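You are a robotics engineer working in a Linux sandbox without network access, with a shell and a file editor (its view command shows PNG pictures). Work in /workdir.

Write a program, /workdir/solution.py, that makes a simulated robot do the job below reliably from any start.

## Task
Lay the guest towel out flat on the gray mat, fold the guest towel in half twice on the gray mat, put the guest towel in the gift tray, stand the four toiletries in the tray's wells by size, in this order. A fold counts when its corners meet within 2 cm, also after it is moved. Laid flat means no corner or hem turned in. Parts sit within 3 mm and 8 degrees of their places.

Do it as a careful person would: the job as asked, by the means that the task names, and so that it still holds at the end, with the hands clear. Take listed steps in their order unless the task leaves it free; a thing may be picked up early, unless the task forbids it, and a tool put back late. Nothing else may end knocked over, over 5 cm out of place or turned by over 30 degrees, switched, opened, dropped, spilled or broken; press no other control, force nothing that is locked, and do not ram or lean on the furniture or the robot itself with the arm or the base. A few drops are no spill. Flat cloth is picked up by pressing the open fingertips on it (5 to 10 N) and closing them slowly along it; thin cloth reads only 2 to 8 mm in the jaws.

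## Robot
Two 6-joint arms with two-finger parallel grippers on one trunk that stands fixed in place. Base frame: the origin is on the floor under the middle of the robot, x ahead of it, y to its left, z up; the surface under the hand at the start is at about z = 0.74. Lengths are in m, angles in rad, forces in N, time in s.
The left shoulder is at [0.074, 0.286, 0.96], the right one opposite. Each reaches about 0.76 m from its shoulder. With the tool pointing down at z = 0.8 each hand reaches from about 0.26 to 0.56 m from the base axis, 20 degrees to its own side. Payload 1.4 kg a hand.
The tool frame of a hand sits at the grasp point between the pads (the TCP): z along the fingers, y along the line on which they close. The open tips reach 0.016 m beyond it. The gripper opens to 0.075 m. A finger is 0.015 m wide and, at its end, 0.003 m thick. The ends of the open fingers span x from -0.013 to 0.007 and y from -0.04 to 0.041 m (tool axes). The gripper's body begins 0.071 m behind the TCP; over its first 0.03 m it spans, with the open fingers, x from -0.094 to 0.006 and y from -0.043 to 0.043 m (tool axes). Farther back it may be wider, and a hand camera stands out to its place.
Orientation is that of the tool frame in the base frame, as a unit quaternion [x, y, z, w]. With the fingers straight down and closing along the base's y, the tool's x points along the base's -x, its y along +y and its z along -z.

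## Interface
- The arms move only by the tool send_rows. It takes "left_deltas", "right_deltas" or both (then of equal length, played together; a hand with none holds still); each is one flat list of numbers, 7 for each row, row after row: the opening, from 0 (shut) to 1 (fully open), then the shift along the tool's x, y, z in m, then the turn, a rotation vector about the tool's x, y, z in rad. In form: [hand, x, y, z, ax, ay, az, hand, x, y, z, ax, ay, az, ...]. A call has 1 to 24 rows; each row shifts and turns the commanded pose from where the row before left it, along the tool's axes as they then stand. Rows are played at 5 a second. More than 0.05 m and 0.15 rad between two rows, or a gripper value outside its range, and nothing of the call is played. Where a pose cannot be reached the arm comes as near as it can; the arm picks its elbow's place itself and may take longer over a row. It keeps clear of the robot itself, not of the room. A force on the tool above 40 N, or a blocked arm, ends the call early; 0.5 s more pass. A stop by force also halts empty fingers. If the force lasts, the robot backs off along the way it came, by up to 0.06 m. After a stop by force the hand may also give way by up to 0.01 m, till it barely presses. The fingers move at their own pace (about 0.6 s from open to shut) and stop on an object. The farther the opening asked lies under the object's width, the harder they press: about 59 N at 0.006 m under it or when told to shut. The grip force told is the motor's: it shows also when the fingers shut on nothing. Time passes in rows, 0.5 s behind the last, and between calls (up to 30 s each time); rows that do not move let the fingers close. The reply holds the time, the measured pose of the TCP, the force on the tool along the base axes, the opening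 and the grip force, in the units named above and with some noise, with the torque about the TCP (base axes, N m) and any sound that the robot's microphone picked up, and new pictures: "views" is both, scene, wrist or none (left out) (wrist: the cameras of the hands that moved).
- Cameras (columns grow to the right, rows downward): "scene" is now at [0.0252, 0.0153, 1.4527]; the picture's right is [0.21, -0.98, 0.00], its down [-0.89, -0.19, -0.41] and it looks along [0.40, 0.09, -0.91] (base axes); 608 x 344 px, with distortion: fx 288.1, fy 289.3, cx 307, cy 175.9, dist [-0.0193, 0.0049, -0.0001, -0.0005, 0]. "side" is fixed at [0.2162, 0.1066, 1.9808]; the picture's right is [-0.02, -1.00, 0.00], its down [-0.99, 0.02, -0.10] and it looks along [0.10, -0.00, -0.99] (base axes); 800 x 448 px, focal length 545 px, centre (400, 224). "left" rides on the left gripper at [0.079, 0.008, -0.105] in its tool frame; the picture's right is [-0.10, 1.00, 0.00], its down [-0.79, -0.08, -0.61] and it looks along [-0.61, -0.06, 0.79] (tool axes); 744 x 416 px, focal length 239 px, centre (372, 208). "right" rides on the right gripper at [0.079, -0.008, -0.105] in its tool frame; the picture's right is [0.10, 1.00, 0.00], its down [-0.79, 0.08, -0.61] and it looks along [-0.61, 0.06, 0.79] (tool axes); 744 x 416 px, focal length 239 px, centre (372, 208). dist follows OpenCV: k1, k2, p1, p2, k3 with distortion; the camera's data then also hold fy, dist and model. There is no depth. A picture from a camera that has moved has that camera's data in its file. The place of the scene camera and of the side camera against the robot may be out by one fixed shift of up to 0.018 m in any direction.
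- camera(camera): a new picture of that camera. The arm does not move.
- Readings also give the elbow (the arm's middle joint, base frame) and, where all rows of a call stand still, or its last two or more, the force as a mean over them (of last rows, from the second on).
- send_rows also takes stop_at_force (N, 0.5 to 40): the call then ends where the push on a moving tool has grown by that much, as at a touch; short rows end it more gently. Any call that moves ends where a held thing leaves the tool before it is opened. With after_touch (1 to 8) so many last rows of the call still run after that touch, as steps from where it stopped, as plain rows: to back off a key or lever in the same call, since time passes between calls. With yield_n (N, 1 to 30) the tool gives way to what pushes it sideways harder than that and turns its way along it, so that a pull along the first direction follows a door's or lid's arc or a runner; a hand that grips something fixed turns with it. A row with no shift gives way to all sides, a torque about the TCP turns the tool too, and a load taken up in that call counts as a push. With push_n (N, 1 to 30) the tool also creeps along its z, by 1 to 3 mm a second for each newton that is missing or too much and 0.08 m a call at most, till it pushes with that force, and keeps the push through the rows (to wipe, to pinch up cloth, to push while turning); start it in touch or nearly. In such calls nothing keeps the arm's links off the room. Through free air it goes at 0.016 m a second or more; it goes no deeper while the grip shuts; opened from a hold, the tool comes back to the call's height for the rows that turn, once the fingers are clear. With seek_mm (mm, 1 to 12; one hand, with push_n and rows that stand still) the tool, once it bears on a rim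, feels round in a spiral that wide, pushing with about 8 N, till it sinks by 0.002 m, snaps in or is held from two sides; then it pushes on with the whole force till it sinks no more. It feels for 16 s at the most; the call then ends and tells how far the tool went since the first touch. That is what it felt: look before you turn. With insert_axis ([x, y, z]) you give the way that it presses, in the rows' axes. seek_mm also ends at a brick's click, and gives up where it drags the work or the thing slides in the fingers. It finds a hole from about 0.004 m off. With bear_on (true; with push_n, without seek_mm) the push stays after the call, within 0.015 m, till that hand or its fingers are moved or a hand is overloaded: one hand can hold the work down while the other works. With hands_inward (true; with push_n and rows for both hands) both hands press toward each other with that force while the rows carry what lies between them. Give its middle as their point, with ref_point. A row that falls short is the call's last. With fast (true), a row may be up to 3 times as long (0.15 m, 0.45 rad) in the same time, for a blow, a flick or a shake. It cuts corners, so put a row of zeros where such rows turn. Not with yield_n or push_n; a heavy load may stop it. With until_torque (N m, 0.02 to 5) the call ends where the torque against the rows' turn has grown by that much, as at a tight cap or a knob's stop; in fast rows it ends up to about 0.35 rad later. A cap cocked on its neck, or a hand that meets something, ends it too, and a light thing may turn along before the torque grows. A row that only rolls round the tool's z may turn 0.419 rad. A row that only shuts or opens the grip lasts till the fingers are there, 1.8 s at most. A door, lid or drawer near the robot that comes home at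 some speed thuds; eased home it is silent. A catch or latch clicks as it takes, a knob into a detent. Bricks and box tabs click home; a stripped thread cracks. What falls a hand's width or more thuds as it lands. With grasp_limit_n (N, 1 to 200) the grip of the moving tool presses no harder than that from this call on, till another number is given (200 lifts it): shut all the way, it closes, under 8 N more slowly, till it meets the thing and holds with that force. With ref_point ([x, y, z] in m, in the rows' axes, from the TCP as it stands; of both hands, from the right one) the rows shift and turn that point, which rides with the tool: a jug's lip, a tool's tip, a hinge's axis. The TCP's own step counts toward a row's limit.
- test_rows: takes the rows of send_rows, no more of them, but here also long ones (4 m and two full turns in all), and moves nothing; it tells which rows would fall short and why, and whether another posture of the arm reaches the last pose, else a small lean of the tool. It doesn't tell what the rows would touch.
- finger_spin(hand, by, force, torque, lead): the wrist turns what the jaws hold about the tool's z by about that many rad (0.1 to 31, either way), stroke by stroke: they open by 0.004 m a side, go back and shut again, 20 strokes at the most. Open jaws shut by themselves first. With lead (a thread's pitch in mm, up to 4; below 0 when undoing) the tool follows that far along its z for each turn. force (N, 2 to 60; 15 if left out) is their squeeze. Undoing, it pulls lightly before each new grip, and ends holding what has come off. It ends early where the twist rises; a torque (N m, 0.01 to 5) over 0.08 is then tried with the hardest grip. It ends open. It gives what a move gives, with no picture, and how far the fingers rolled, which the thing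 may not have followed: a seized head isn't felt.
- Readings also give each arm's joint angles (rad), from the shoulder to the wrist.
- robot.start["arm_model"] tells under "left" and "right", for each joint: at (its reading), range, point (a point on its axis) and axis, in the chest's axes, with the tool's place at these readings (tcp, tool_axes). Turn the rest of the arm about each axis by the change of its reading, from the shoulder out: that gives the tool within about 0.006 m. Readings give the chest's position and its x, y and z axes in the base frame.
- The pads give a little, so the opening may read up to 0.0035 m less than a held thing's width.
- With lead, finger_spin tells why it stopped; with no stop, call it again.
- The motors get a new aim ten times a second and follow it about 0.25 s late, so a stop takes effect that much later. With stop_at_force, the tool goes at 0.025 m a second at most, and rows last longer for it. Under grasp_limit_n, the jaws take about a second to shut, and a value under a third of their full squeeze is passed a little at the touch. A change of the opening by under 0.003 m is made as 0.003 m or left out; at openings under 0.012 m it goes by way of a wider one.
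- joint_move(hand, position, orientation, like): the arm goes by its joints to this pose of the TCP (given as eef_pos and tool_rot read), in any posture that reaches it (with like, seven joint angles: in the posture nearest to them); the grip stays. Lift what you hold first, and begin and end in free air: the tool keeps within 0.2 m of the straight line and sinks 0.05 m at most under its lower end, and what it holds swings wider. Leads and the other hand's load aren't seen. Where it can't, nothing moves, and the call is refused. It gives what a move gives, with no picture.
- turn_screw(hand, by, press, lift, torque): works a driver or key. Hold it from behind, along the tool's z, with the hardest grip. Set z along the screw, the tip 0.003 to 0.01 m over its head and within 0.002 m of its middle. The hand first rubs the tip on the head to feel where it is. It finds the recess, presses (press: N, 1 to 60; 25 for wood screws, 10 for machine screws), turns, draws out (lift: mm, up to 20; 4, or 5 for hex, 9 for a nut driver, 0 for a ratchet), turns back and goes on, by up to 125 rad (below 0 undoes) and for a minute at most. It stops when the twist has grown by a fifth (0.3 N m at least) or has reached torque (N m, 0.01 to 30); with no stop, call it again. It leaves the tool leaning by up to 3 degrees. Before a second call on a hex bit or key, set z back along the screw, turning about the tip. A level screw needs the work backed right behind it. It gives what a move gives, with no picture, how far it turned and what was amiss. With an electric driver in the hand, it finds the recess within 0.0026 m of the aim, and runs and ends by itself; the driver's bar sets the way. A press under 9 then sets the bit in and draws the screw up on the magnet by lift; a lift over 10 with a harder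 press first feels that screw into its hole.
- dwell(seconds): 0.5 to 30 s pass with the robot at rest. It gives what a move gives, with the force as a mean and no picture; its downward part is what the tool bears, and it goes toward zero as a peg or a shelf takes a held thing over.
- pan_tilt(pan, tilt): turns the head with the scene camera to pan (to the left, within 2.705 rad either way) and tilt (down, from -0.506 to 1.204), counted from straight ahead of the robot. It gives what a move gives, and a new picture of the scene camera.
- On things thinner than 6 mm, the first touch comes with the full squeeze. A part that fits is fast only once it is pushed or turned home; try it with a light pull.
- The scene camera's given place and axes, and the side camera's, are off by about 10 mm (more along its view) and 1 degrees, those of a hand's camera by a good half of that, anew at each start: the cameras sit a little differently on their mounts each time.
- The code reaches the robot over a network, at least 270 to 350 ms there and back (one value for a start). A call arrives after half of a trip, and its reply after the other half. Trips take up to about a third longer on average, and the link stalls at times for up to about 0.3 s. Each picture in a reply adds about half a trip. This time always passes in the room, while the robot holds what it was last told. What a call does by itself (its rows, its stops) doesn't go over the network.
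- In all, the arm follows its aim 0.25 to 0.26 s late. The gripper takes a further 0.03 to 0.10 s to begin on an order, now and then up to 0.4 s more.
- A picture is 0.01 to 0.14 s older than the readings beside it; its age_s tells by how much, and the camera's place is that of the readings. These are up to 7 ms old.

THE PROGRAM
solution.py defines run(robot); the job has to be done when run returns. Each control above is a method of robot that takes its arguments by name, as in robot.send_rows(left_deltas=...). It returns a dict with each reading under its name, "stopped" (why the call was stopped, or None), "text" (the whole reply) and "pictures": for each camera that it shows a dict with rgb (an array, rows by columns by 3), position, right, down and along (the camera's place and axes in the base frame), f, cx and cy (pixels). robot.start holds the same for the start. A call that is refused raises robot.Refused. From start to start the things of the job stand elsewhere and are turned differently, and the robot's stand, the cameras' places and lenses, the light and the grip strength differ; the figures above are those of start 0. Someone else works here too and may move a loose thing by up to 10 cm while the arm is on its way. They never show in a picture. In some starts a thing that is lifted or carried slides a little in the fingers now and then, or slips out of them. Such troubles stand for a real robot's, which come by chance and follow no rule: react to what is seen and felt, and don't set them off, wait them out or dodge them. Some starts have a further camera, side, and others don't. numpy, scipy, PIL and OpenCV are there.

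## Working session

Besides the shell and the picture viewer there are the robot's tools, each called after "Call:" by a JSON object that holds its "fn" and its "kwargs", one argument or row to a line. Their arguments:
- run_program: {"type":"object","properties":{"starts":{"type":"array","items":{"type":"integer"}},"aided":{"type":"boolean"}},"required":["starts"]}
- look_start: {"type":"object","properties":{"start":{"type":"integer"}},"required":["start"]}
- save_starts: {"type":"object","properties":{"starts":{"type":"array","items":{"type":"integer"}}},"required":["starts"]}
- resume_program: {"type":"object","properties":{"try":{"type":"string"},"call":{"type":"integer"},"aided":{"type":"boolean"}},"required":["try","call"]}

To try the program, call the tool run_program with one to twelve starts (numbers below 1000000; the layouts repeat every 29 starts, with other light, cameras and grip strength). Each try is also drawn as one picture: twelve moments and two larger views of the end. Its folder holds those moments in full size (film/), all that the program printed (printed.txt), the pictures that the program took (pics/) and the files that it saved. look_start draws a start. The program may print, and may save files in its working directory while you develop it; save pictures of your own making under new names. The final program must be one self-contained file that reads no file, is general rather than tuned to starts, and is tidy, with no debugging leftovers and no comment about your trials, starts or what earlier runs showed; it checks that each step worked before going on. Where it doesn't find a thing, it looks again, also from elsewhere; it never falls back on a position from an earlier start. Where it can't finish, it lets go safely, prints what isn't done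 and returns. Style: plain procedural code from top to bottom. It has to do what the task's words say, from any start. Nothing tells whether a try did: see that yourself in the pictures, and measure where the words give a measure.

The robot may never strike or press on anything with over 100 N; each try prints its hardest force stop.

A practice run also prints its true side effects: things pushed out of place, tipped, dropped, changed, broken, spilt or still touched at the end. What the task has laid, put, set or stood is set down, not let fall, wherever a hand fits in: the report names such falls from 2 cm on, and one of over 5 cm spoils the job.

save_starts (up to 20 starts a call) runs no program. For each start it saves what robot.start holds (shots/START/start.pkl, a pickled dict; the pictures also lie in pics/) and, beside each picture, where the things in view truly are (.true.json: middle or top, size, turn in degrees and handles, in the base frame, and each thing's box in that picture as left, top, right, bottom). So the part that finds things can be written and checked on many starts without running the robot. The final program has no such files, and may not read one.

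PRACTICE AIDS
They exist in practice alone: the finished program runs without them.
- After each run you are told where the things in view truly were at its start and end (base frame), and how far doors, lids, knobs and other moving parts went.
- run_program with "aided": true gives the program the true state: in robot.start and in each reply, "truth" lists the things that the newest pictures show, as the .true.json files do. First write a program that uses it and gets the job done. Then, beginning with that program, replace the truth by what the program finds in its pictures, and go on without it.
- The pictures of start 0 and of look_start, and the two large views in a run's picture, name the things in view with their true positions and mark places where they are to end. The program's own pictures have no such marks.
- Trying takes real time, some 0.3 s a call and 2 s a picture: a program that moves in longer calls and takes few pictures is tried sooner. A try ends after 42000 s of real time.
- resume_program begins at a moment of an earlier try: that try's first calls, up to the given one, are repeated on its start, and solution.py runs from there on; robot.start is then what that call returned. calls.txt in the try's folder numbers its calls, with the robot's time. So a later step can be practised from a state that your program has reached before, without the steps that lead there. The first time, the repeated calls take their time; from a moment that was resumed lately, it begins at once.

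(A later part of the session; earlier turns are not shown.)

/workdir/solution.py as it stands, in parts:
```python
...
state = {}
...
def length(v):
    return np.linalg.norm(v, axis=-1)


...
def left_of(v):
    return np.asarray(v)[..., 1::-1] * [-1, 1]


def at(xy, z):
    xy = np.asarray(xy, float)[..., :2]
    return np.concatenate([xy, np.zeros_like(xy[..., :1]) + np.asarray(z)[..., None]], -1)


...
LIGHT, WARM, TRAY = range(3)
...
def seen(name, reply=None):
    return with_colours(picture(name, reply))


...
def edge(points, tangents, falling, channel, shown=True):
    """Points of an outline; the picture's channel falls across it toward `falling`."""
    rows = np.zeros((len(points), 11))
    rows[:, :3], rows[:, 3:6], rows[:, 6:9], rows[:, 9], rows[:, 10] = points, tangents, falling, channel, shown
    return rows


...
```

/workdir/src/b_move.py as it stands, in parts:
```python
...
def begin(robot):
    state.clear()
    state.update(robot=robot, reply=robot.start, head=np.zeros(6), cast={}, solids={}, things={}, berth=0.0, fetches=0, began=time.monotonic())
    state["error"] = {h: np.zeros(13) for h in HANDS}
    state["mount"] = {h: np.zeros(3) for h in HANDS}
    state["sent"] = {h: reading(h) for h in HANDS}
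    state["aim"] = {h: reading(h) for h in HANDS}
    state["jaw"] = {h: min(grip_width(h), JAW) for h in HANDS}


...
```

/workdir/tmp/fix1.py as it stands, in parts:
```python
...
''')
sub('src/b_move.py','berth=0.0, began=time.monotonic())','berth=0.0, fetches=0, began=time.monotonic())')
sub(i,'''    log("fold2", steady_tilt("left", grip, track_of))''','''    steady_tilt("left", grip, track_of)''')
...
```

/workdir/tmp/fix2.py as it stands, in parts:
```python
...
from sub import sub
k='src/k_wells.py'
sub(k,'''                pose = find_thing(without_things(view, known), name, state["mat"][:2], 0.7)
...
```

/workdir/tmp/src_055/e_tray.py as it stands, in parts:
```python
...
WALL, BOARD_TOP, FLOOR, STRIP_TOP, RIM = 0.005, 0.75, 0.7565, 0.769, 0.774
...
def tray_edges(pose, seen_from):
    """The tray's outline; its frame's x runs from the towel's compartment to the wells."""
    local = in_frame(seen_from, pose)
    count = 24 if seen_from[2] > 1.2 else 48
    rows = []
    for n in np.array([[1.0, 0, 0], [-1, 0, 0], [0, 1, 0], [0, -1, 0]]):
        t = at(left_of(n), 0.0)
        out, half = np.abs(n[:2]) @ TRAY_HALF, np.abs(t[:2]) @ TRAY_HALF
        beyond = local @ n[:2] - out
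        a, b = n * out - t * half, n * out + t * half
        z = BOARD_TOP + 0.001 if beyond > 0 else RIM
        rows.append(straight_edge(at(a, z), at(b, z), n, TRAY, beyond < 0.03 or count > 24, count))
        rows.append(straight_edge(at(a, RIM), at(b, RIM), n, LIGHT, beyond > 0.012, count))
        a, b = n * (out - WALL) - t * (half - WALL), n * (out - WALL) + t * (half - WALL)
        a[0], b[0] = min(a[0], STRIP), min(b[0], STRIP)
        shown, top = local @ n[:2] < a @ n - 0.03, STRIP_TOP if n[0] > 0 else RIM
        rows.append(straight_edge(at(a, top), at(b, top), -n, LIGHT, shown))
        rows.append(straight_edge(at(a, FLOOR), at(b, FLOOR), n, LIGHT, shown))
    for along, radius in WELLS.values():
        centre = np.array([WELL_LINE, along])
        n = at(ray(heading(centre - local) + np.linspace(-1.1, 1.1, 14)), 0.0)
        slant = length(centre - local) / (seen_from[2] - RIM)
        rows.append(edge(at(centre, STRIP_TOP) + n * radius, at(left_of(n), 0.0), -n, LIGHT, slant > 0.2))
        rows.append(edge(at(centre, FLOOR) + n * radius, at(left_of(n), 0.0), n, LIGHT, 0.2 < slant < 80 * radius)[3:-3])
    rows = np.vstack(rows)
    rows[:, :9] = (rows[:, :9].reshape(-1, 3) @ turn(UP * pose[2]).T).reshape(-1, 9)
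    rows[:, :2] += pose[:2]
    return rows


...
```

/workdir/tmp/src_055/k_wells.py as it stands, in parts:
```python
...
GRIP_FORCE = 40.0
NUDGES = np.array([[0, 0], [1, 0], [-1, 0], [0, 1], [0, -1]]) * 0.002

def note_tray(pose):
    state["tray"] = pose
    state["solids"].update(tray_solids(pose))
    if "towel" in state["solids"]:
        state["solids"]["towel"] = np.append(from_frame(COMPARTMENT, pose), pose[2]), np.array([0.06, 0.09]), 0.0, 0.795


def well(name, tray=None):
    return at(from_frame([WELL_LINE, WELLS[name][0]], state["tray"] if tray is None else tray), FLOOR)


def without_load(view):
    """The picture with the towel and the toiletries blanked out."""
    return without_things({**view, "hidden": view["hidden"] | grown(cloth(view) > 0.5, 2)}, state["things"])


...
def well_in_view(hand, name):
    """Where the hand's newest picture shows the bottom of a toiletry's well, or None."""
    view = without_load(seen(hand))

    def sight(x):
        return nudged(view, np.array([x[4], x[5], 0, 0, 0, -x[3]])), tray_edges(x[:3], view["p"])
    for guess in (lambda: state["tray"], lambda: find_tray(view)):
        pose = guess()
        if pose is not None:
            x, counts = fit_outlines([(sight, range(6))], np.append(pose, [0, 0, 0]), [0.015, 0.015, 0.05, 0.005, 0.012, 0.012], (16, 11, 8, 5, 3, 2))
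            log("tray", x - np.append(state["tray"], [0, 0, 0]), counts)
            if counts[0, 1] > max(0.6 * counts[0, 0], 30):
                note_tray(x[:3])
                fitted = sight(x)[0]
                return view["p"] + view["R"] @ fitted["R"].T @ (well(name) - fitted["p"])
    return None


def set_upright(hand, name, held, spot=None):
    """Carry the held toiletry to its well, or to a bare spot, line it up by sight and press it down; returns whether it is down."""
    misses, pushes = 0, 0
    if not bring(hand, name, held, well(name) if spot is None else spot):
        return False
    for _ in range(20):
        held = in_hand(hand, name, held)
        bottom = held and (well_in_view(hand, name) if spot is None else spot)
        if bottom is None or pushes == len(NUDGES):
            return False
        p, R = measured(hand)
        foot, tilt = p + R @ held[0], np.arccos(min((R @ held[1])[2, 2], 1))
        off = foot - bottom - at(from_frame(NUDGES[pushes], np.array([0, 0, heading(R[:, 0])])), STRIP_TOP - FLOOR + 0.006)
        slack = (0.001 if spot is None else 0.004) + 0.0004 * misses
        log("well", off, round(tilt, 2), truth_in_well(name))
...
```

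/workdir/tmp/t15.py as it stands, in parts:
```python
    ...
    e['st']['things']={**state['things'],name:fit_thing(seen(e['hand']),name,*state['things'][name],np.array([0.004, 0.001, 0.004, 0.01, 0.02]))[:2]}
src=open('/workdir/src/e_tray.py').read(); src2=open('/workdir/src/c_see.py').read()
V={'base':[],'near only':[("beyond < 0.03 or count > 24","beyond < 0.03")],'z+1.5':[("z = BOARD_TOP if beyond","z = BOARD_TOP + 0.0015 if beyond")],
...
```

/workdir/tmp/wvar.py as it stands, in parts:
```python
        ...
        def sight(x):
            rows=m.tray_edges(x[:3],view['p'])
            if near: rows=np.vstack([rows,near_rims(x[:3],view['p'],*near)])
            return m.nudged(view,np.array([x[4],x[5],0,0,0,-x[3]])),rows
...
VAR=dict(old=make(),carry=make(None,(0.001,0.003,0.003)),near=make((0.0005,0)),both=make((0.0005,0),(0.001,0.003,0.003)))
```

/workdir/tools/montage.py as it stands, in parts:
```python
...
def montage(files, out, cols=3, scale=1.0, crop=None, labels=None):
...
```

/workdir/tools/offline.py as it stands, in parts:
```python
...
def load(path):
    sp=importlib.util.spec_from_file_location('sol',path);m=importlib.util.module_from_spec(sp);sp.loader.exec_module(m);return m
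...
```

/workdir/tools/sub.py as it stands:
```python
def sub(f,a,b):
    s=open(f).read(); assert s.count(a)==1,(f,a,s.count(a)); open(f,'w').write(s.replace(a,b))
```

View /workdir/tmp/m1.png

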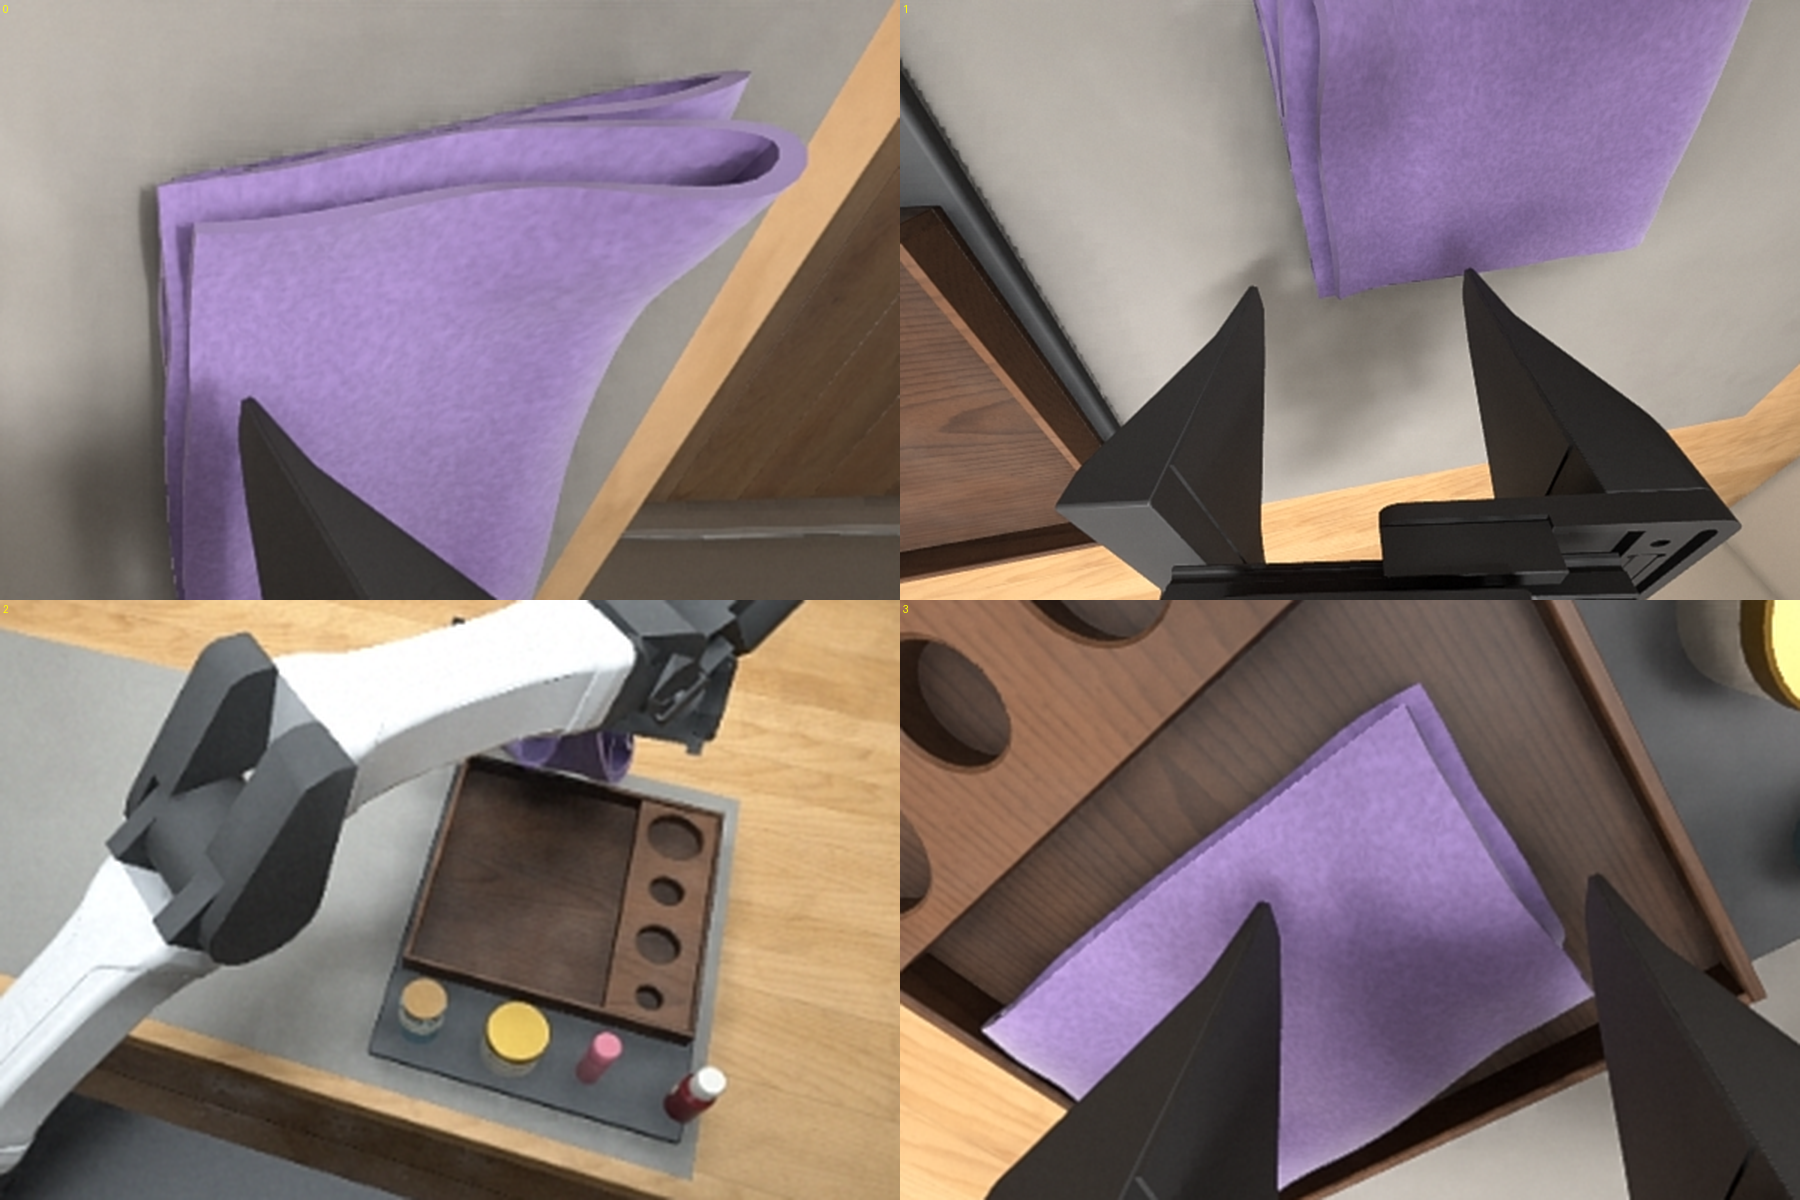

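```bash
cd /workdir && python tmp/carries.py 031 032 033 034 035 036 038 2>&1 | cut -c1-200; cat tmp/rs.py | head -30; python tmp/rs.py 2>&1 | tail -30
```

```text
032 3132 0 (145, 375) l1 r0.33 ask+0.3 tilt+0.00 | etilt+0.00 cant0.65 sl0.75 | w None al +0.4 +0.2 +0.1 ac +0.6 +0.6 +1.4 z2.0 span3.0
032 3195 5 (344, 880) l1 r0.33 ask+0.2 tilt+0.00 | etilt+0.00 cant0.60 sl1.1 | w None al +8.2 +9.2 +9.1 ac +4.3 +4.4 +4.7 z1.0 span12.1
032 3227 8 (115, 282) l1 r0.35 ask+0.2 tilt+0.00 | etilt+0.00 cant0.75 sl0.75 | w None al +0.9 +0.5 +0.9 ac +0.9 +0.9 +1.2 z1.6 span2.1
032 3258 10 (332, 875) l-1 r0.29 ask+1.6 tilt-0.05 | etilt+0.00 cant0.75 sl0.45 | w None al +1.7 +1.7 +1.5 ac -0.3 -0.1 +1.1 z2.7 span3.7
032 3290 13 (105, 264) l1 r0.33 ask+0.3 tilt+0.00 | etilt+0.00 cant0.70 sl1.1 | w None al +19.3 +19.9 +20.4 ac +10.7 +8.6 +8.5 z1.8 span25.2
032 3352 17 (94, 230) l1 r0.38 ask+0.3 tilt+0.00 | etilt+0.00 cant0.70 sl1.1 | w None al -0.1 +0.5 +0.5 ac -0.6 -0.3 -0.2 z0.6 span3.4
032 3384 20 (105, 269) l1 r0.37 ask+0.2 tilt+0.00 | etilt+0.00 cant0.70 sl0.75 | w None al +1.0 +1.0 +1.8 ac -0.1 +0.0 +0.2 z2.9 span2.1
032 3384 20 (358, 917) l1 r0.38 ask+0.2 tilt+0.00 | etilt+0.00 cant0.75 sl0.75 | w None al +0.7 +1.3 +1.3 ac +0.7 +1.1 +1.6 z0.7 span3.2
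032 3415 22 (114, 276) l1 r0.37 ask+0.3 tilt+0.00 | etilt+0.00 cant0.75 sl0.45 | w None al +0.9 +0.6 +1.0 ac +0.3 +0.3 +1.0 z2.6 span2.4
032 3447 25 (267, 715) l-1 r0.27 ask+1.1 tilt+0.00 | etilt+0.00 cant0.75 sl0.45 | w None al +1.2 +1.0 +0.6 ac -0.6 -0.5 +0.1 z1.5 span2.2
033 3511 2 (123, 310) l1 r0.31 ask+0.2 tilt+0.00 | etilt+0.00 cant0.70 sl0.75 | w None al +1.3 +1.5 +1.7 ac +0.1 +1.0 +1.9 z1.9 span1.8
033 3573 6 (201, 516) l1 r0.34 ask+0.2 tilt+0.00 | etilt+0.00 cant0.70 sl1.1 | w None al +2.2 +2.0 +2.3 ac +0.4 +0.9 +1.7 z1.9 span2.6
033 3603 7 (146, 362) l1 r0.31 ask+0.3 tilt+0.00 | etilt+0.00 cant0.70 sl0.75 | w None al +0.7 +0.3 +1.1 ac +0.8 +0.4 +1.2 z3.3 span1.0
033 3634 9 (111, 287) l1 r0.33 ask+0.3 tilt+0.00 | etilt+0.00 cant0.55 sl0.45 | w None al +1.7 +2.0 +2.5 ac -0.5 -0.2 +0.1 z1.6 span2.0
033 3634 9 (283, 743) l1 r0.33 ask+0.3 tilt+0.00 | etilt+0.00 cant0.55 sl0.45 | w None al +1.9 +2.0 +2.7 ac +0.3 +0.8 +1.6 z2.4 span2.4
033 3695 12 (98, 243) l1 r0.31 ask+0.2 tilt+0.00 | etilt+0.00 cant0.75 sl0.45 | w None al +2.1 +2.1 +2.3 ac +0.8 +1.4 +2.2 z1.6 span2.6
033 3788 18 (225, 603) l-1 r0.28 ask+1.7 tilt-0.20 | etilt+0.00 cant0.75 sl0.45 | w None al +6.8 -2.3 +1.0 ac -4.8 -4.4 -3.6 z2.6 span8.5
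033 3818 19 (134, 341) l1 r0.36 ask+0.3 tilt+0.00 | etilt+0.00 cant0.70 sl0.75 | w None al +1.4 +1.6 +2.3 ac -0.2 -0.5 -0.4 z2.0 span2.8
034 3849 21 (127, 317) l1 r0.33 ask+0.0 tilt+0.00 | etilt+0.00 cant0.70 sl0.45 | w 12.6 al +1.2 +1.3 +1.5 ac +0.4 +0.7 +1.9 z1.7 span2.8
034 3880 23 (182, 462) l1 r0.32 ask+0.3 tilt+0.00 | etilt+0.00 cant0.60 sl0.75 | w 14.200000000000001 al +0.8 +0.6 +0.5 ac +0.4 +0.2 +1.3 z3.5 span2.5
034 3910 24 (299, 784) l1 r0.32 ask+0.1 tilt+0.00 | etilt+0.00 cant0.55 sl0.45 | w 11.799999999999999 al +0.4 +1.1 +1.2 ac +0.6 +1.3 +1.7 z2.7 span2.4
034 3941 26 (94, 230) l1 r0.32 ask+0.3 tilt+0.00 | etilt+0.00 cant0.70 sl0.75 | w 11.1 al +0.5 +0.9 +1.3 ac -0.2 -0.4 +0.3 z1.8 span1.7
034 3941 26 (286, 737) l1 r0.33 ask+0.3 tilt+0.00 | etilt+0.00 cant0.65 sl0.75 | w 10.4 al +2.1 +1.7 +2.0 ac +1.0 +1.5 +2.1 z2.3 span2.6
034 3941 26 (454, 1167) l1 r0.31 ask+0.3 tilt+0.00 | etilt+0.00 cant0.70 sl0.75 | w 18.1 al +1.5 +2.3 +3.1 ac -0.0 +0.8 +1.5 z1.9 span2.4
034 3973 0 (96, 244) l1 r0.31 ask+0.2 tilt+0.00 | etilt+0.00 cant0.70 sl0.75 | w 16.400000000000002 al +1.5 +2.0 +2.6 ac +0.4 +0.5 +1.2 z1.1 span2.4
034 3973 0 (442, 1159) l1 r0.32 ask+0.3 tilt+0.00 | etilt+0.00 cant0.70 sl0.75 | w 10.9 al +0.6 +1.6 +2.3 ac -0.7 -0.6 -0.2 z2.3 span1.6
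034 4005 3 (411, 1062) l1 r0.34 ask+0.3 tilt+0.00 | etilt+0.00 cant0.65 sl1.1 | w 10.1 al +1.8 +2.3 +2.8 ac -0.8 -0.3 -0.3 z2.0 span2.5
034 4041 10 (428, 1117) l-1 r0.26 ask+1.1 tilt+0.00 | etilt+0.00 cant0.75 sl0.45 | w 9.1 al +15.1 +14.8 +16.5 ac -2.0 -1.9 -1.9 z1.1 span15.1
034 4104 15 (437, 1121) l1 r0.35 ask+0.2 tilt+0.00 | etilt+0.00 cant0.70 sl0.75 | w 13.100000000000001 al +1.5 +1.5 +2.3 ac +0.5 +0.5 +1.2 z1.6 span2.1
034 4138 20 (153, 380) l1 r0.35 ask+0.2 tilt+0.00 | etilt+0.00 cant0.70 sl0.75 | w 15.8 al +0.8 +0.9 +1.0 ac +0.8 +0.7 +1.3 z3.3 span1.2
035 4178 2 (105, 266) l1 r0.36 ask+0.3 tilt+0.00 | etilt+0.00 cant0.75 sl0.75 | w 15.299999999999999 al +0.3 +0.3 +0.6 ac +1.1 +1.0 +1.8 z1.7 span1.9
035 4178 2 (270, 708) l1 r0.34 ask+0.3 tilt+0.00 | etilt+0.00 cant0.70 sl0.45 | w 16.8 al +1.0 +1.3 +3.4 ac -0.0 +0.1 +0.6 z2.6 span2.2
035 4210 5 (117, 290) l1 r0.32 ask+0.2 tilt+0.00 | etilt+0.00 cant0.75 sl0.75 | w 13.799999999999999 al +1.3 +0.9 +1.4 ac -0.5 +0.2 +0.8 z1.3 span2.2
035 4210 5 (297, 760) l1 r0.33 ask+0.3 tilt+0.00 | etilt+0.00 cant0.65 sl0.75 | w 17.7 al +0.9 +0.4 +0.1 ac +0.2 +0.1 +0.7 z2.2 span1.5
035 4301 9 (112, 276) l1 r0.30 ask+0.2 tilt+0.00 | etilt+0.00 cant0.70 sl1.1 | w 17.5 al +1.1 +0.6 +1.2 ac +0.1 +0.3 +0.5 z1.9 span1.4
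035 4301 9 (277, 698) l1 r0.33 ask+0.2 tilt+0.00 | etilt+0.00 cant0.55 sl1.1 | w 12.4 al +1.4 +1.1 +1.7 ac +0.0 +0.1 +1.1 z1.3 span2.9
035 4332 11 (116, 293) l1 r0.38 ask+0.2 tilt+0.00 | etilt+0.00 cant0.65 sl1.1 | w 10.6 al +2.9 +3.2 +3.2 ac -0.4 +0.0 +0.3 z1.4 span2.1
035 4396 17 (113, 281) l1 r0.36 ask+0.3 tilt+0.00 | etilt+0.00 cant0.70 sl1.1 | w 16.6 al +0.4 +0.4 +1.1 ac -0.1 +0.0 +1.2 z1.8 span1.6
035 4427 19 (120, 299) l1 r0.35 ask+0.2 tilt+0.00 | etilt+0.00 cant0.65 sl0.75 | w 16.400000000000002 al +0.9 +0.5 +0.8 ac +0.6 +0.6 +1.2 z3.4 span1.2
035 4459 22 (214, 522) l1 r0.33 ask+0.3 tilt+0.00 | etilt+0.00 cant0.75 sl0.45 | w 17.5 al +0.8 +0.3 +0.8 ac +0.3 +0.3 +1.2 z2.2 span1.7
035 4489 23 (108, 275) l1 r0.35 ask+0.3 tilt+0.00 | etilt+0.00 cant0.70 sl1.1 | w 16.2 al +0.5 +0.3 +1.1 ac +0.6 +0.7 +1.4 z1.9 span1.9
035 4489 23 (269, 700) l1 r0.31 ask+0.2 tilt+0.00 | etilt+0.00 cant0.55 sl0.45 | w 10.1 al +1.6 +1.6 +2.5 ac -0.1 -0.1 +0.8 z2.0 span2.5
035 4521 26 (109, 273) l1 r0.33 ask+0.3 tilt+0.00 | etilt+0.00 cant0.65 sl0.75 | w 11.9 al +1.9 +1.7 +1.8 ac +1.1 +0.7 +1.8 z1.5 span2.4
036 4524 0 (215, 536) l1 r0.33 ask+0.3 tilt+0.00 | etilt+0.00 cant0.75 sl0.75 | w 14.9 al +0.7 +0.8 +1.4 ac +0.1 +0.3 +0.5 z2.2 span1.2
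036 4554 1 (281, 709) l1 r0.32 ask+0.2 tilt+0.00 | etilt+0.00 cant0.70 sl0.45 | w 18.4 al +1.1 +1.8 +2.7 ac +0.0 +0.1 +0.7 z3.5 span1.5
036 4585 3 (173, 438) l1 r0.32 ask+0.2 tilt+0.00 | etilt+0.00 cant0.70 sl0.75 | w 13.700000000000001 al +0.7 +0.5 +1.0 ac +0.3 +0.9 +1.5 z2.1 span1.1
036 4615 4 (599, 1536) l-1 r0.26 ask+1.4 tilt+0.00 | etilt+0.00 cant0.75 sl0.45 | w 13.4 al +1.1 +0.9 +0.8 ac +0.9 +1.2 +2.1 z3.6 span2.2
036 4682 13 (352, 891) l1 r0.31 ask+0.2 tilt+0.00 | etilt+0.00 cant0.70 sl1.1 | w 16.0 al +0.5 +0.6 +1.0 ac +0.4 +0.1 +0.9 z1.8 span1.1
036 4713 15 (677, 1748) l1 r0.37 ask+0.1 tilt+0.00 | etilt+0.00 cant0.70 sl0.75 | w 14.6 al +0.8 +0.4 +1.1 ac +0.7 +0.7 +1.4 z1.3 span1.7
036 4809 24 (105, 255) l1 r0.33 ask+0.1 tilt+0.00 | etilt+0.00 cant0.70 sl1.1 | w 19.3 al +0.6 +0.5 +0.3 ac -0.2 +0.0 +0.4 z1.7 span1.4
036 4839 25 (226, 587) l-1 r0.26 ask+1.0 tilt+0.00 | etilt+0.00 cant0.75 sl0.45 | w 17.6 al +1.2 +1.1 +1.6 ac -0.0 +0.1 +0.5 z2.0 span1.2
038 4905 4 (684, 1730) l-1 r0.34 ask-0.3 tilt+0.00 | etilt+0.00 cant0.75 sl0.45 | w 19.0 al +0.4 +0.3 +0.4 ac +0.3 +0.3 +0.9 z2.9 span0.8
038 4940 10 (116, 286) l-1 r0.30 ask-0.0 tilt+0.00 | etilt+0.00 cant0.75 sl0.45 | w 19.8 al +0.9 +0.5 +1.2 ac +0.1 +0.1 +0.8 z2.4 span1.5
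038 4940 10 (399, 992) l-1 r0.31 ask+0.0 tilt+0.00 | etilt+0.00 cant0.75 sl0.45 | w 16.299999999999997 al +0.8 +1.5 +2.3 ac +0.3 +0.5 +0.8 z3.8 span1.6
038 4940 10 (704, 1763) l-1 r0.30 ask+0.1 tilt+0.00 | etilt+0.00 cant0.75 sl0.45 | w 20.2 al +1.3 +1.5 +2.3 ac -0.0 +0.1 +0.3 z4.2 span1.8
038 4975 16 (348, 867) l-1 r0.34 ask-0.2 tilt+0.00 | etilt+0.00 cant0.75 sl0.45 | w 20.1 al +3.6 +3.6 +4.5 ac -0.4 -0.3 -0.1 z3.7 span4.1
038 4975 16 (606, 1517) l-1 r0.31 ask+0.3 tilt+0.00 | etilt+0.00 cant0.75 sl0.45 | w 18.4 al +2.3 +2.5 +3.5 ac +0.2 +0.1 +0.3 z3.5 span3.3
038 5006 18 (114, 287) l-1 r0.30 ask-0.1 tilt+0.00 | etilt+0.00 cant0.75 sl0.45 | w 19.400000000000002 al +0.7 +0.6 +1.9 ac +0.6 +0.7 +0.8 z2.9 span1.5
038 5042 25 (633, 1649) l1 r0.33 ask+0.0 tilt+0.00 | etilt-0.12 cant0.75 sl0.45 | w 15.7 al +0.7 +1.6 +2.1 ac +0.6 +0.5 +1.0 z3.5 span1.6
038 5089 14 (109, 279) l1 r0.35 ask+0.2 tilt+0.00 | etilt+0.00 cant0.65 sl1.1 | w 17.3 al +0.5 +0.9 +1.6 ac +0.2 +0.1 +0.6 z3.1 span1.3
038 5089 14 (614, 1624) l1 r0.32 ask+0.1 tilt+0.00 | etilt+0.00 cant0.60 sl1.1 | w 15.7 al +0.3 +0.4 +0.2 ac +0.0 +0.3 +0.9 z1.6 span2.0
038 5210 19 (111, 274) l1 r0.36 ask+0.2 tilt+0.00 | etilt+0.00 cant0.70 sl0.75 | w 16.2 al +1.5 +0.8 +1.5 ac +0.1 +0.2 +0.5 z1.8 span1.6
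038 5210 19 (456, 1180) l1 r0.34 ask+0.2 tilt+0.00 | etilt+0.00 cant0.70 sl0.75 | w 15.8 al +1.1 +1.2 +1.3 ac +0.0 +0.4 +0.9 z1.8 span1.0
038 5232 12 (163, 410) l1 r0.33 ask+0.2 tilt+0.00 | etilt+0.00 cant0.75 sl0.45 | w 19.099999999999998 al +1.5 +1.8 +1.5 ac -0.7 -0.7 -0.8 z2.7 span1.8
import sys,re,glob,numpy as np
f=lambda v:' '.join('%+.1f'%x for x in np.ravel(v))
for run in sys.argv[1:]:
  for d in sorted(glob.glob(f'runs/{run}_start*')):
    L=[l for l in open(d+'/log.txt') if not l.startswith('  #')]
    print(d,[l.strip()[:200] for l in L if "{'" in l][:1]); order=None; hd=None
    for l in L:
        m=re.match(r'\[(\d+)\] packet \[(.*?)\]',l)
        if m: hd=float(m[2].split()[2])
        m=re.match(r'\[(\d+)\] carry .*\[(.*?)\]$',l.strip())
        if m: hend=float(m[2].split()[2])-.17
        if re.match(r'\[\d+\] (carry|hanging|slip|lies|closed|ERROR|STATE)',l): print('     ',re.sub(r'\s+',' ',l.strip())[:170])
        m=re.match(r'\[(\d+)\] (fold2|after \w+|nipped|over4|opened|x\w+) TOWEL (\[\[.*?\]\]) open \S+ top (\S+)',l)
        if m:
            c=np.array(eval(m[3]))*100
            if order is None: order=np.argsort(c[:,2]); 
            h=hd if m[2] not in('opened','over4') and m[2][0]!='x' else hend
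            if h is None:
                h=float(re.search(r'packet \[(.*?)\]',''.join(L))[1].split()[2])
            a=np.array([np.cos(h),np.sin(h)]); M=np.array([a,[-a[1],a[0]]]).T; c=c[order]; o=(c[1:,:2]-c[0,:2])@M
            print('  %-11s al %s ac %s z %s span %.1f'%(m[2],f(o[:,0]),f(o[:,1]),f(c[:,2]-74.13),np.linalg.norm(c[:,None,:2]-c[:,:2],axis=-1).max()),'b',f(c[0,:2]@M))
```

```bash
cd /workdir && python - <<'E'
import sys; sys.path.insert(0,'tools')
from montage import montage
from PIL import Image, ImageOps
import numpy as np
P='runs/055_start10156/pics/'
a=[np.array(ImageOps.autocontrast(Image.open(P+f).convert('RGB').crop(c),preserve_tone=True).resize((900,750),Image.BICUBIC)) for f,c in (('328_left.png',(390,10,570,160)),('347_left.png',(390,30,570,180)),('328_left.png',(330,100,570,300)),('317_right.png',(100,0,600,416)))]
montage(a,'tmp/m1.png',2)
E
sed -n '/^def steps_along/,/^def peek_at_stack/p' src/g_towel.py
```

```text
def steps_along(light):
    """How sharply a picture changes from row to row, along the straight piece that shows it best."""
    v, u = np.meshgrid(np.arange(-14, 15), np.arange(-14, 15))
    found = []
    for slope in np.linspace(-0.6, 0.6, 11):
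        across, along = u * np.cos(slope) + v * np.sin(slope), v * np.cos(slope) - u * np.sin(slope)
        odd = across * np.exp(-0.5 * (across / 1.2) ** 2 - 0.5 * (along / 6) ** 2)
        found.append(np.abs(cv2.filter2D(light, -1, (2 * odd / np.abs(odd).sum()).astype(np.float32))))
    return np.max(found, 0)


def corner_stack(view, guess, axes, z):
    """The top layer's corner and those that stick out from under it, along two outward axes, and how smooth the top is.

    None if the picture doesn't show them."""
    cell = 0.00075
    grid = plan_grid(cell, (-0.085, -0.085), (0.04, 0.04))
    pixels = project(view, at(guess + grid @ axes, z))
    on, blind = grown(grown(sample(cloth(view), pixels) > 0.5, 2), -2), sample(view["hidden"], pixels, 1.0) > 0
    if blind[length(grid + 0.008) < 0.02].any() or on.mean() < 0.15:
        return None
    light = sample(view["light"], pixels)
    steps = steps_along(light), steps_along(light.T.copy()).T
    strength = np.maximum(*steps)
    limit = max(0.012, 3 * np.percentile(strength[on], 25))
    labels = ndimage.label(grown(on & (strength < limit), -1))[0]
    top = labels == 1 + np.bincount(labels[(grid < -0.025).all(-1)], minlength=2)[1:].argmax()
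    i, j = np.unravel_index(np.argmax(np.where(top, grid.sum(-1), -1)), top.shape)
    runs = steps[0][i:, max(j - 4, 0):j + 1].mean(1), steps[1][max(i - 4, 0):i + 1, j:].mean(0)
    corner = grid[i, j] + cell * np.array([np.argmax((run > limit) & (run >= np.roll(run, -1))) for run in runs])
    inner = (np.abs(grid - corner + 0.028) < 0.02).all(-1) & ~grown(blind, 8)
    rim = max(cv2.findContours(grown(grown(on, -1), 1).astype(np.uint8), cv2.RETR_EXTERNAL, cv2.CHAIN_APPROX_NONE)[0], key=len)
    rim = grid[rim[:, 0, 1], rim[:, 0, 0]]
    rim = rim if area(rim) > 0 else rim[::-1]
    onward, back, angle = bends(rim, 7)
    sharp = (angle == ndimage.minimum_filter1d(angle, 7, mode="wrap")) & (angle < 2.15) & ((onward + back).max(1) < 0.2)
    outer = np.vstack([rim[sharp & (rim > -0.045).all(1)], rim[np.argmax(rim.sum(1))]])
    return np.vstack([corner + [0.0012, 0.0], outer - 0.001]), top[inner].sum() / max(inner.sum(), 300)


def peek_at_stack(corner, axes, z):
```

View /workdir/tmp/m1.png

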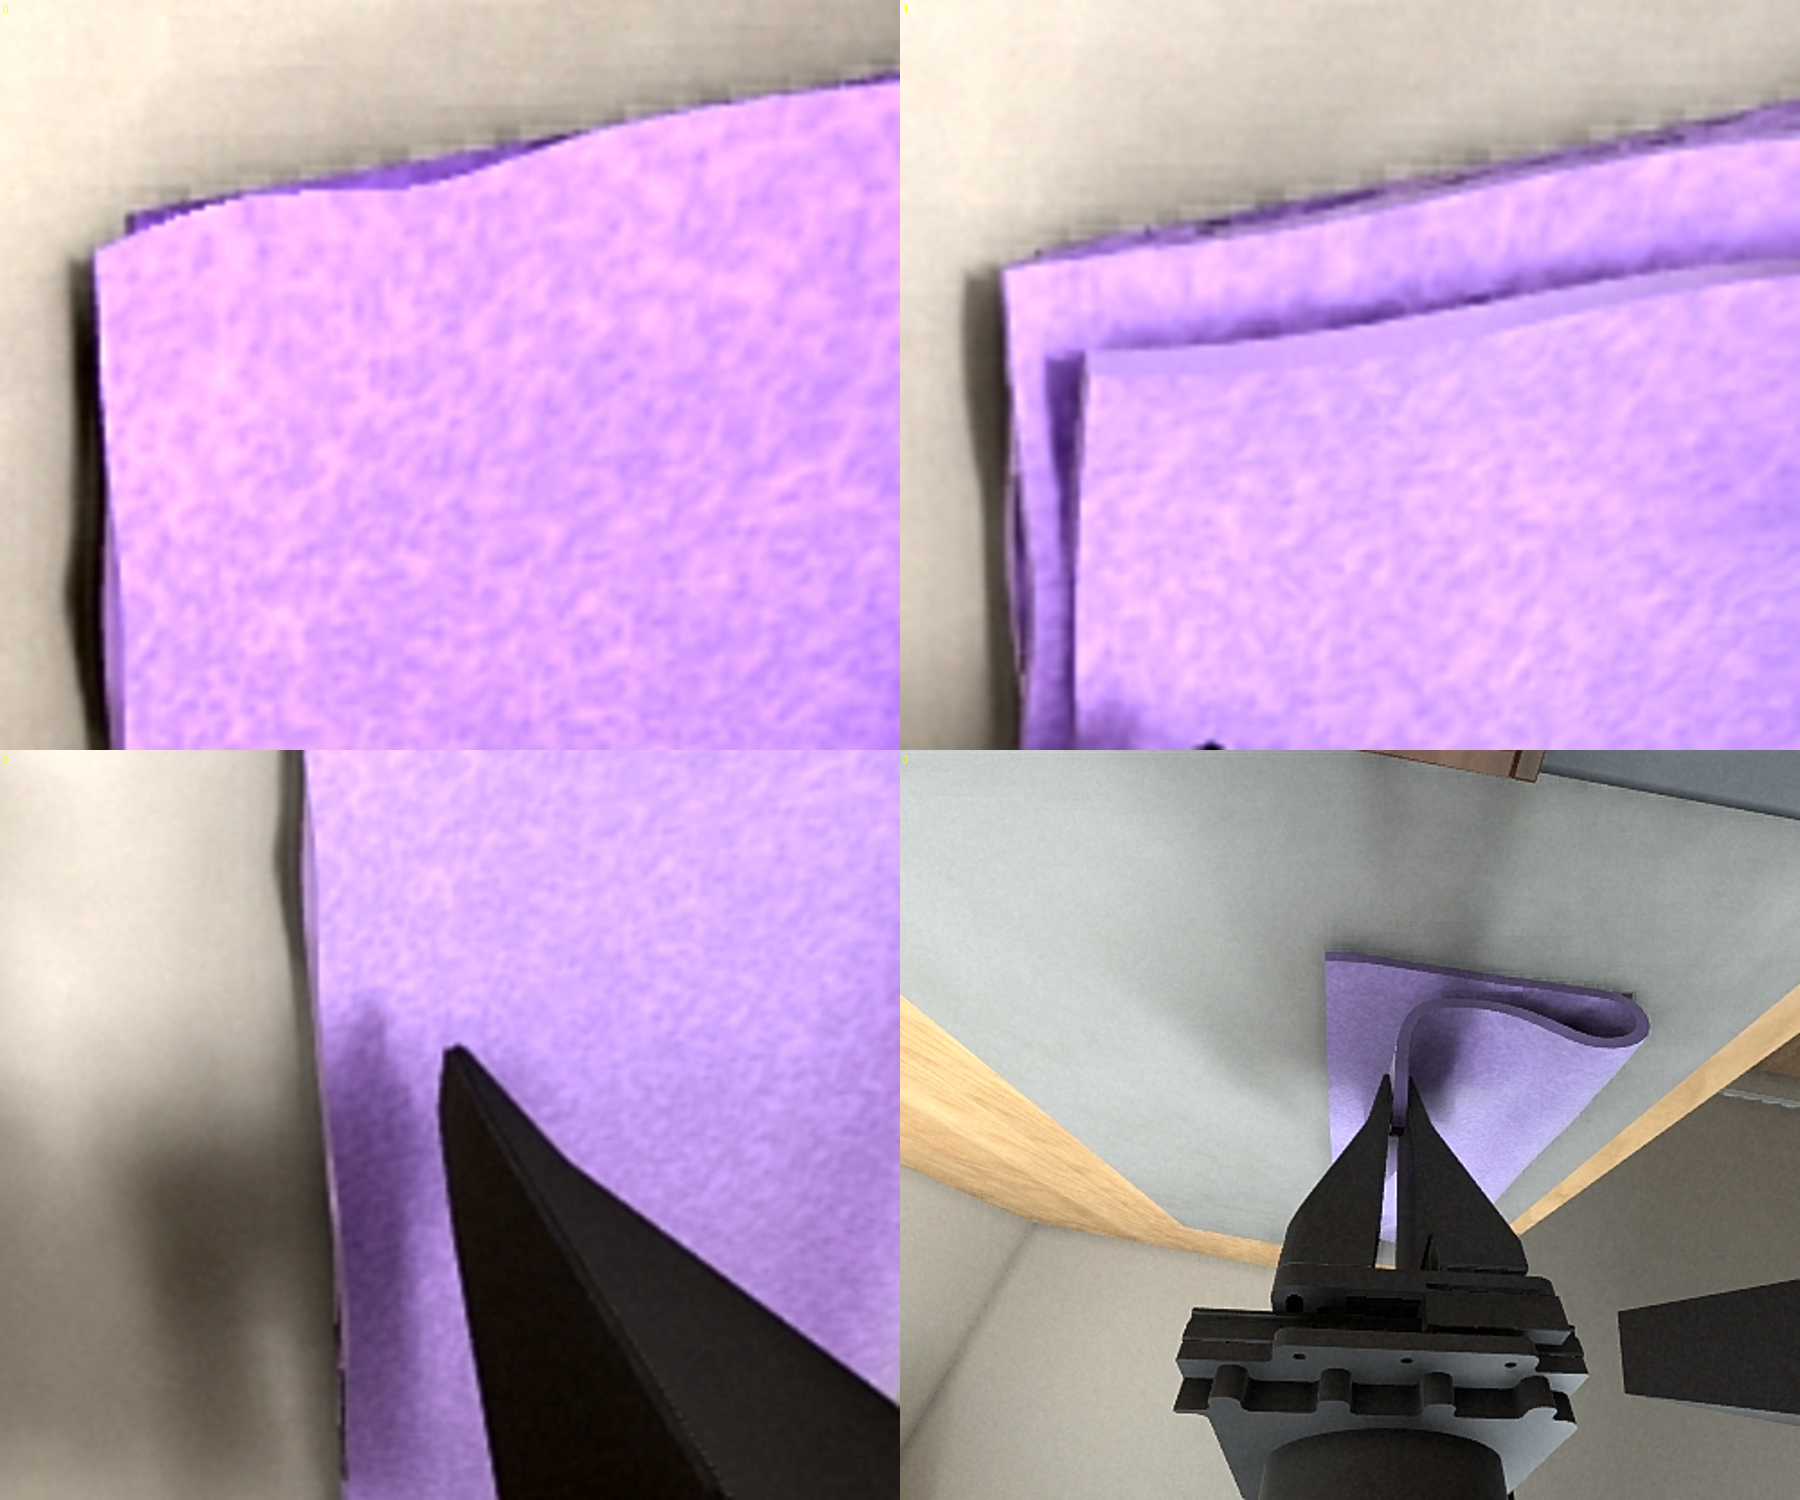

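```bash
cd /workdir && python - <<'E'
import sys; sys.path.insert(0,'tools')
from sub import sub
sub('src/e_tray.py','''        rows.append(edge(at(centre, FLOOR) + n * radius,''','''        rows.append(edge(at(centre, STRIP_TOP) - n * (radius + 0.0005), at(left_of(n), 0.0), n, LIGHT, count > 24))
        rows.append(edge(at(centre, FLOOR) + n * radius,''')
sub('src/k_wells.py','''NUDGES = np.array([[0, 0], [1, 0], [-1, 0], [0, 1], [0, -1]]) * 0.002''','''NUDGES = np.array([[0, 0], [1, 0], [-1, 0], [0, 1], [0, -1], [2, 0], [-2, 0], [3, 0], [-3, 0]]) * 0.002''')
sub('src/k_wells.py','''    for _ in range(20):
        held = in_hand''','''    for _ in range(4 * len(NUDGES)):
        held = in_hand''')
sub('src/k_wells.py','''    """Where the hand's newest picture shows the bottom of a toiletry's well, or None."""
    view = without_load(seen(hand))
''','''    """Where the hand's newest picture shows the bottom of a toiletry's well, or None.

    The camera's error in height and tilt is fitted too. It is kept from a picture nearby, since a closer one shows less."""
    view = without_load(seen(hand))
    line = view["p"] + np.outer([0.0, 0.2], view["R"][:, 2])
    known = state["sighting"] is not None and length(line - state["sighting"][0]).max() < 0.06
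    error, spread = (state["sighting"][1], [0.001, 0.003, 0.003]) if known else (np.zeros(3), [0.005, 0.012, 0.012])
''')
sub('src/k_wells.py','''np.append(pose, [0, 0, 0]), [0.015, 0.015, 0.05, 0.005, 0.012, 0.012], (16''','''np.append(pose, error), [0.015, 0.015, 0.05, *spread], (16''')
sub('src/k_wells.py','''                note_tray(x[:3])
                fitted = sight(x)[0]
                return view["p"] + view["R"] @ fitted["R"].T @ (well(name) - fitted["p"])
    return None''','''                note_tray(x[:3])
                fitted, state["sighting"] = sight(x)[0], (line, x[3:])
                return view["p"] + view["R"] @ fitted["R"].T @ (well(name) - fitted["p"])
    state["sighting"] = None
    return None''')
sub('src/b_move.py','''    state.update(robot=robot, reply=robot.start, head=np.zeros(6), cast={}, solids={}, things={}, berth=0.0, fetches=0, began=time.monotonic())
''','''    state.update(robot=robot, reply=robot.start, began=time.monotonic(), head=np.zeros(6), cast={}, solids={}, things={})
    state.update(berth=0.0, fetches=0, sighting=None)
''')
E
python tools/strip.py && python tools/undef.py; cp solution.py tmp/sol_new.py; diff tmp/sol_055.py solution.py
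cat >> tmp/wvar.py <<'E'
mn=load('/workdir/tmp/sol_new.py'); mn.state=S
def new(view,name,mem):
    keep=dict(S); S['solids']=dict(S['solids']); S['sighting']=mem.get('s'); S['tray']=mem['tray']; mn.without_load=lambda v:view; mn.seen=lambda h:None
    b=mn.well_in_view('right',name); mem['s'],mem['tray']=S['sighting'],S['tray']; S.update(keep); return b
VAR['new']=new
E
OMP_NUM_THREADS=1 OPENBLAS_NUM_THREADS=1 python tmp/wev.py old both new; python tmp/v57.py old both new | tail -30 | head -14; ls runs/055_start10156/film
```

```text
2677 lines; longest 161
undefined {'trouble'} unused set()
164c164,165
<     state.update(robot=robot, reply=robot.start, head=np.zeros(6), cast={}, solids={}, things={}, berth=0.0, fetches=0, began=time.monotonic())
---
>     state.update(robot=robot, reply=robot.start, began=time.monotonic(), head=np.zeros(6), cast={}, solids={}, things={})
>     state.update(berth=0.0, fetches=0, sighting=None)
672a674
>         rows.append(edge(at(centre, STRIP_TOP) - n * (radius + 0.0005), at(left_of(n), 0.0), n, LIGHT, count > 24))
2161c2163
< NUDGES = np.array([[0, 0], [1, 0], [-1, 0], [0, 1], [0, -1]]) * 0.002
---
> NUDGES = np.array([[0, 0], [1, 0], [-1, 0], [0, 1], [0, -1], [2, 0], [-2, 0], [3, 0], [-3, 0]]) * 0.002
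2379c2381,2383
<     """Where the hand's newest picture shows the bottom of a toiletry's well, or None."""
---
>     """Where the hand's newest picture shows the bottom of a toiletry's well, or None.
> 
>     The camera's error in height and tilt is fitted too. It is kept from a picture nearby, since a closer one shows less."""
2380a2385,2387
>     line = view["p"] + np.outer([0.0, 0.2], view["R"][:, 2])
>     known = state["sighting"] is not None and length(line - state["sighting"][0]).max() < 0.06
>     error, spread = (state["sighting"][1], [0.001, 0.003, 0.003]) if known else (np.zeros(3), [0.005, 0.012, 0.012])
2387c2394
<             x, counts = fit_outlines([(sight, range(6))], np.append(pose, [0, 0, 0]), [0.015, 0.015, 0.05, 0.005, 0.012, 0.012], (16, 11, 8, 5, 3, 2))
---
>             x, counts = fit_outlines([(sight, range(6))], np.append(pose, error), [0.015, 0.015, 0.05, *spread], (16, 11, 8, 5, 3, 2))
2390c2397
<                 fitted = sight(x)[0]
---
>                 fitted, state["sighting"] = sight(x)[0], (line, x[3:])
2391a2399
>     state["sighting"] = None
2400c2408
<     for _ in range(20):
---
>     for _ in range(4 * len(NUDGES)):
old high 58 lost 0 mean [ 0.85 -0.39 -1.27] sd [1.07 0.76 1.08] r50/90/98/max [1.2 2.5 3.4 4.7]
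old low 130 lost 0 mean [ 0.15 -0.18 -0.92] sd [0.86 0.67 1.22] r50/90/98/max [0.8 1.8 2.6 3. ]
both high 58 lost 0 mean [ 0.88 -0.39 -1.15] sd [1.02 0.72 1.07] r50/90/98/max [1.2 2.2 3.4 4.7]
both low 130 lost 0 mean [ 0.14 -0.17 -0.83] sd [0.8  0.64 1.3 ] r50/90/98/max [0.8 1.6 2.2 2.6]
new high 57 lost 1 mean [ 0.88 -0.39 -1.18] sd [1.03 0.72 1.04] r50/90/98/max [1.2 2.3 3.4 4.7]
new low 130 lost 0 mean [ 0.16 -0.16 -0.87] sd [0.8  0.65 1.28] r50/90/98/max [0.8 1.6 2.2 2.8]
571 old -4.5 +1.3 54.2 | both -3.6 +1.6 53.5 | new -3.6 +1.6 53.5
572 old +9.8 +0.1 17.2 | both +4.4 -1.0 20.2 | new +4.3 -1.1 20.2
573 old +0.2 +1.9 15.5 | both -6.0 +2.0 19.1 | new -6.0 +1.9 19.1
574 old -0.0 +1.4 19.6 | both -6.8 +1.2 23.6 | new -6.8 +1.2 23.6
576 old -0.5 -0.1 17.6 | both -7.4 -0.4 21.6 | new -7.4 -0.4 21.6
577 old -2.2 +1.7 19.1 | both -9.0 +1.6 23.1 | new -9.1 +1.5 23.1
578 old -2.0 +0.1 18.6 | both -8.6 -0.4 22.4 | new -8.6 -0.4 22.5
611 old -2.0 +4.9 59.1 | both -0.8 +5.0 57.7 | new -1.0 +5.0 58.0
612 old +5.2 +2.3 13.9 | both +0.2 +2.1 16.3 | new +0.3 +2.0 16.3
613 old +0.0 -1.3 16.6 | both -6.1 -1.1 19.8 | new -6.1 -1.2 19.8
615 old +1.8 +0.4 19.0 | both -4.0 -0.2 22.0 | new -3.9 -0.5 22.0
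616 old -4.9 -0.5 16.0 | both -11.5 -0.8 19.3 | new -11.5 -0.7 19.4
617 old -1.1 +2.4 21.6 | both -7.8 +2.0 25.1 | new -7.9 +2.0 25.2
618 old -1.7 -0.2 17.6 | both -8.5 -0.2 21.1 | new -8.3 -0.6 21.1
00_0s.png
01_51s.png
02_103s.png
03_191s.png
04_330s.png
05_478s.png
06_583s.png
07_738s.png
08_812s.png
09_986s.png
10_990s.png
11_999s.png
```

Call:
{"fn": "save_starts", "kwargs": {
  "starts": [10144,10156,10168,10180,10192,10204,10216,10228,10252,10264,10276]
}}

```text
shots/10144: start.pkl, pics/000_scene.true.json, pics/000_right.true.json, pics/000_left.true.json, pics/000_side.true.json
shots/10156: start.pkl, pics/000_scene.true.json, pics/000_right.true.json, pics/000_left.true.json, pics/000_side.true.json
shots/10168: start.pkl, pics/000_scene.true.json, pics/000_right.true.json, pics/000_left.true.json, pics/000_side.true.json
shots/10180: start.pkl, pics/000_scene.true.json, pics/000_right.true.json, pics/000_left.true.json, pics/000_side.true.json
shots/10192: start.pkl, pics/000_scene.true.json, pics/000_right.true.json, pics/000_left.true.json, pics/000_side.true.json
shots/10204: start.pkl, pics/000_scene.true.json, pics/000_right.true.json, pics/000_left.true.json, pics/000_side.true.json
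shots/10216: start.pkl, pics/000_scene.true.json, pics/000_right.true.json, pics/000_left.true.json, pics/000_side.true.json
shots/10228: start.pkl, pics/000_scene.true.json, pics/000_right.true.json, pics/000_left.true.json, pics/000_side.true.json
shots/10252: start.pkl, pics/000_scene.true.json, pics/000_right.true.json, pics/000_left.true.json, pics/000_side.true.json
shots/10264: start.pkl, pics/000_scene.true.json, pics/000_right.true.json, pics/000_left.true.json, pics/000_side.true.json
shots/10276: start.pkl, pics/000_scene.true.json, pics/000_right.true.json, pics/000_left.true.json, pics/000_side.true.json
```

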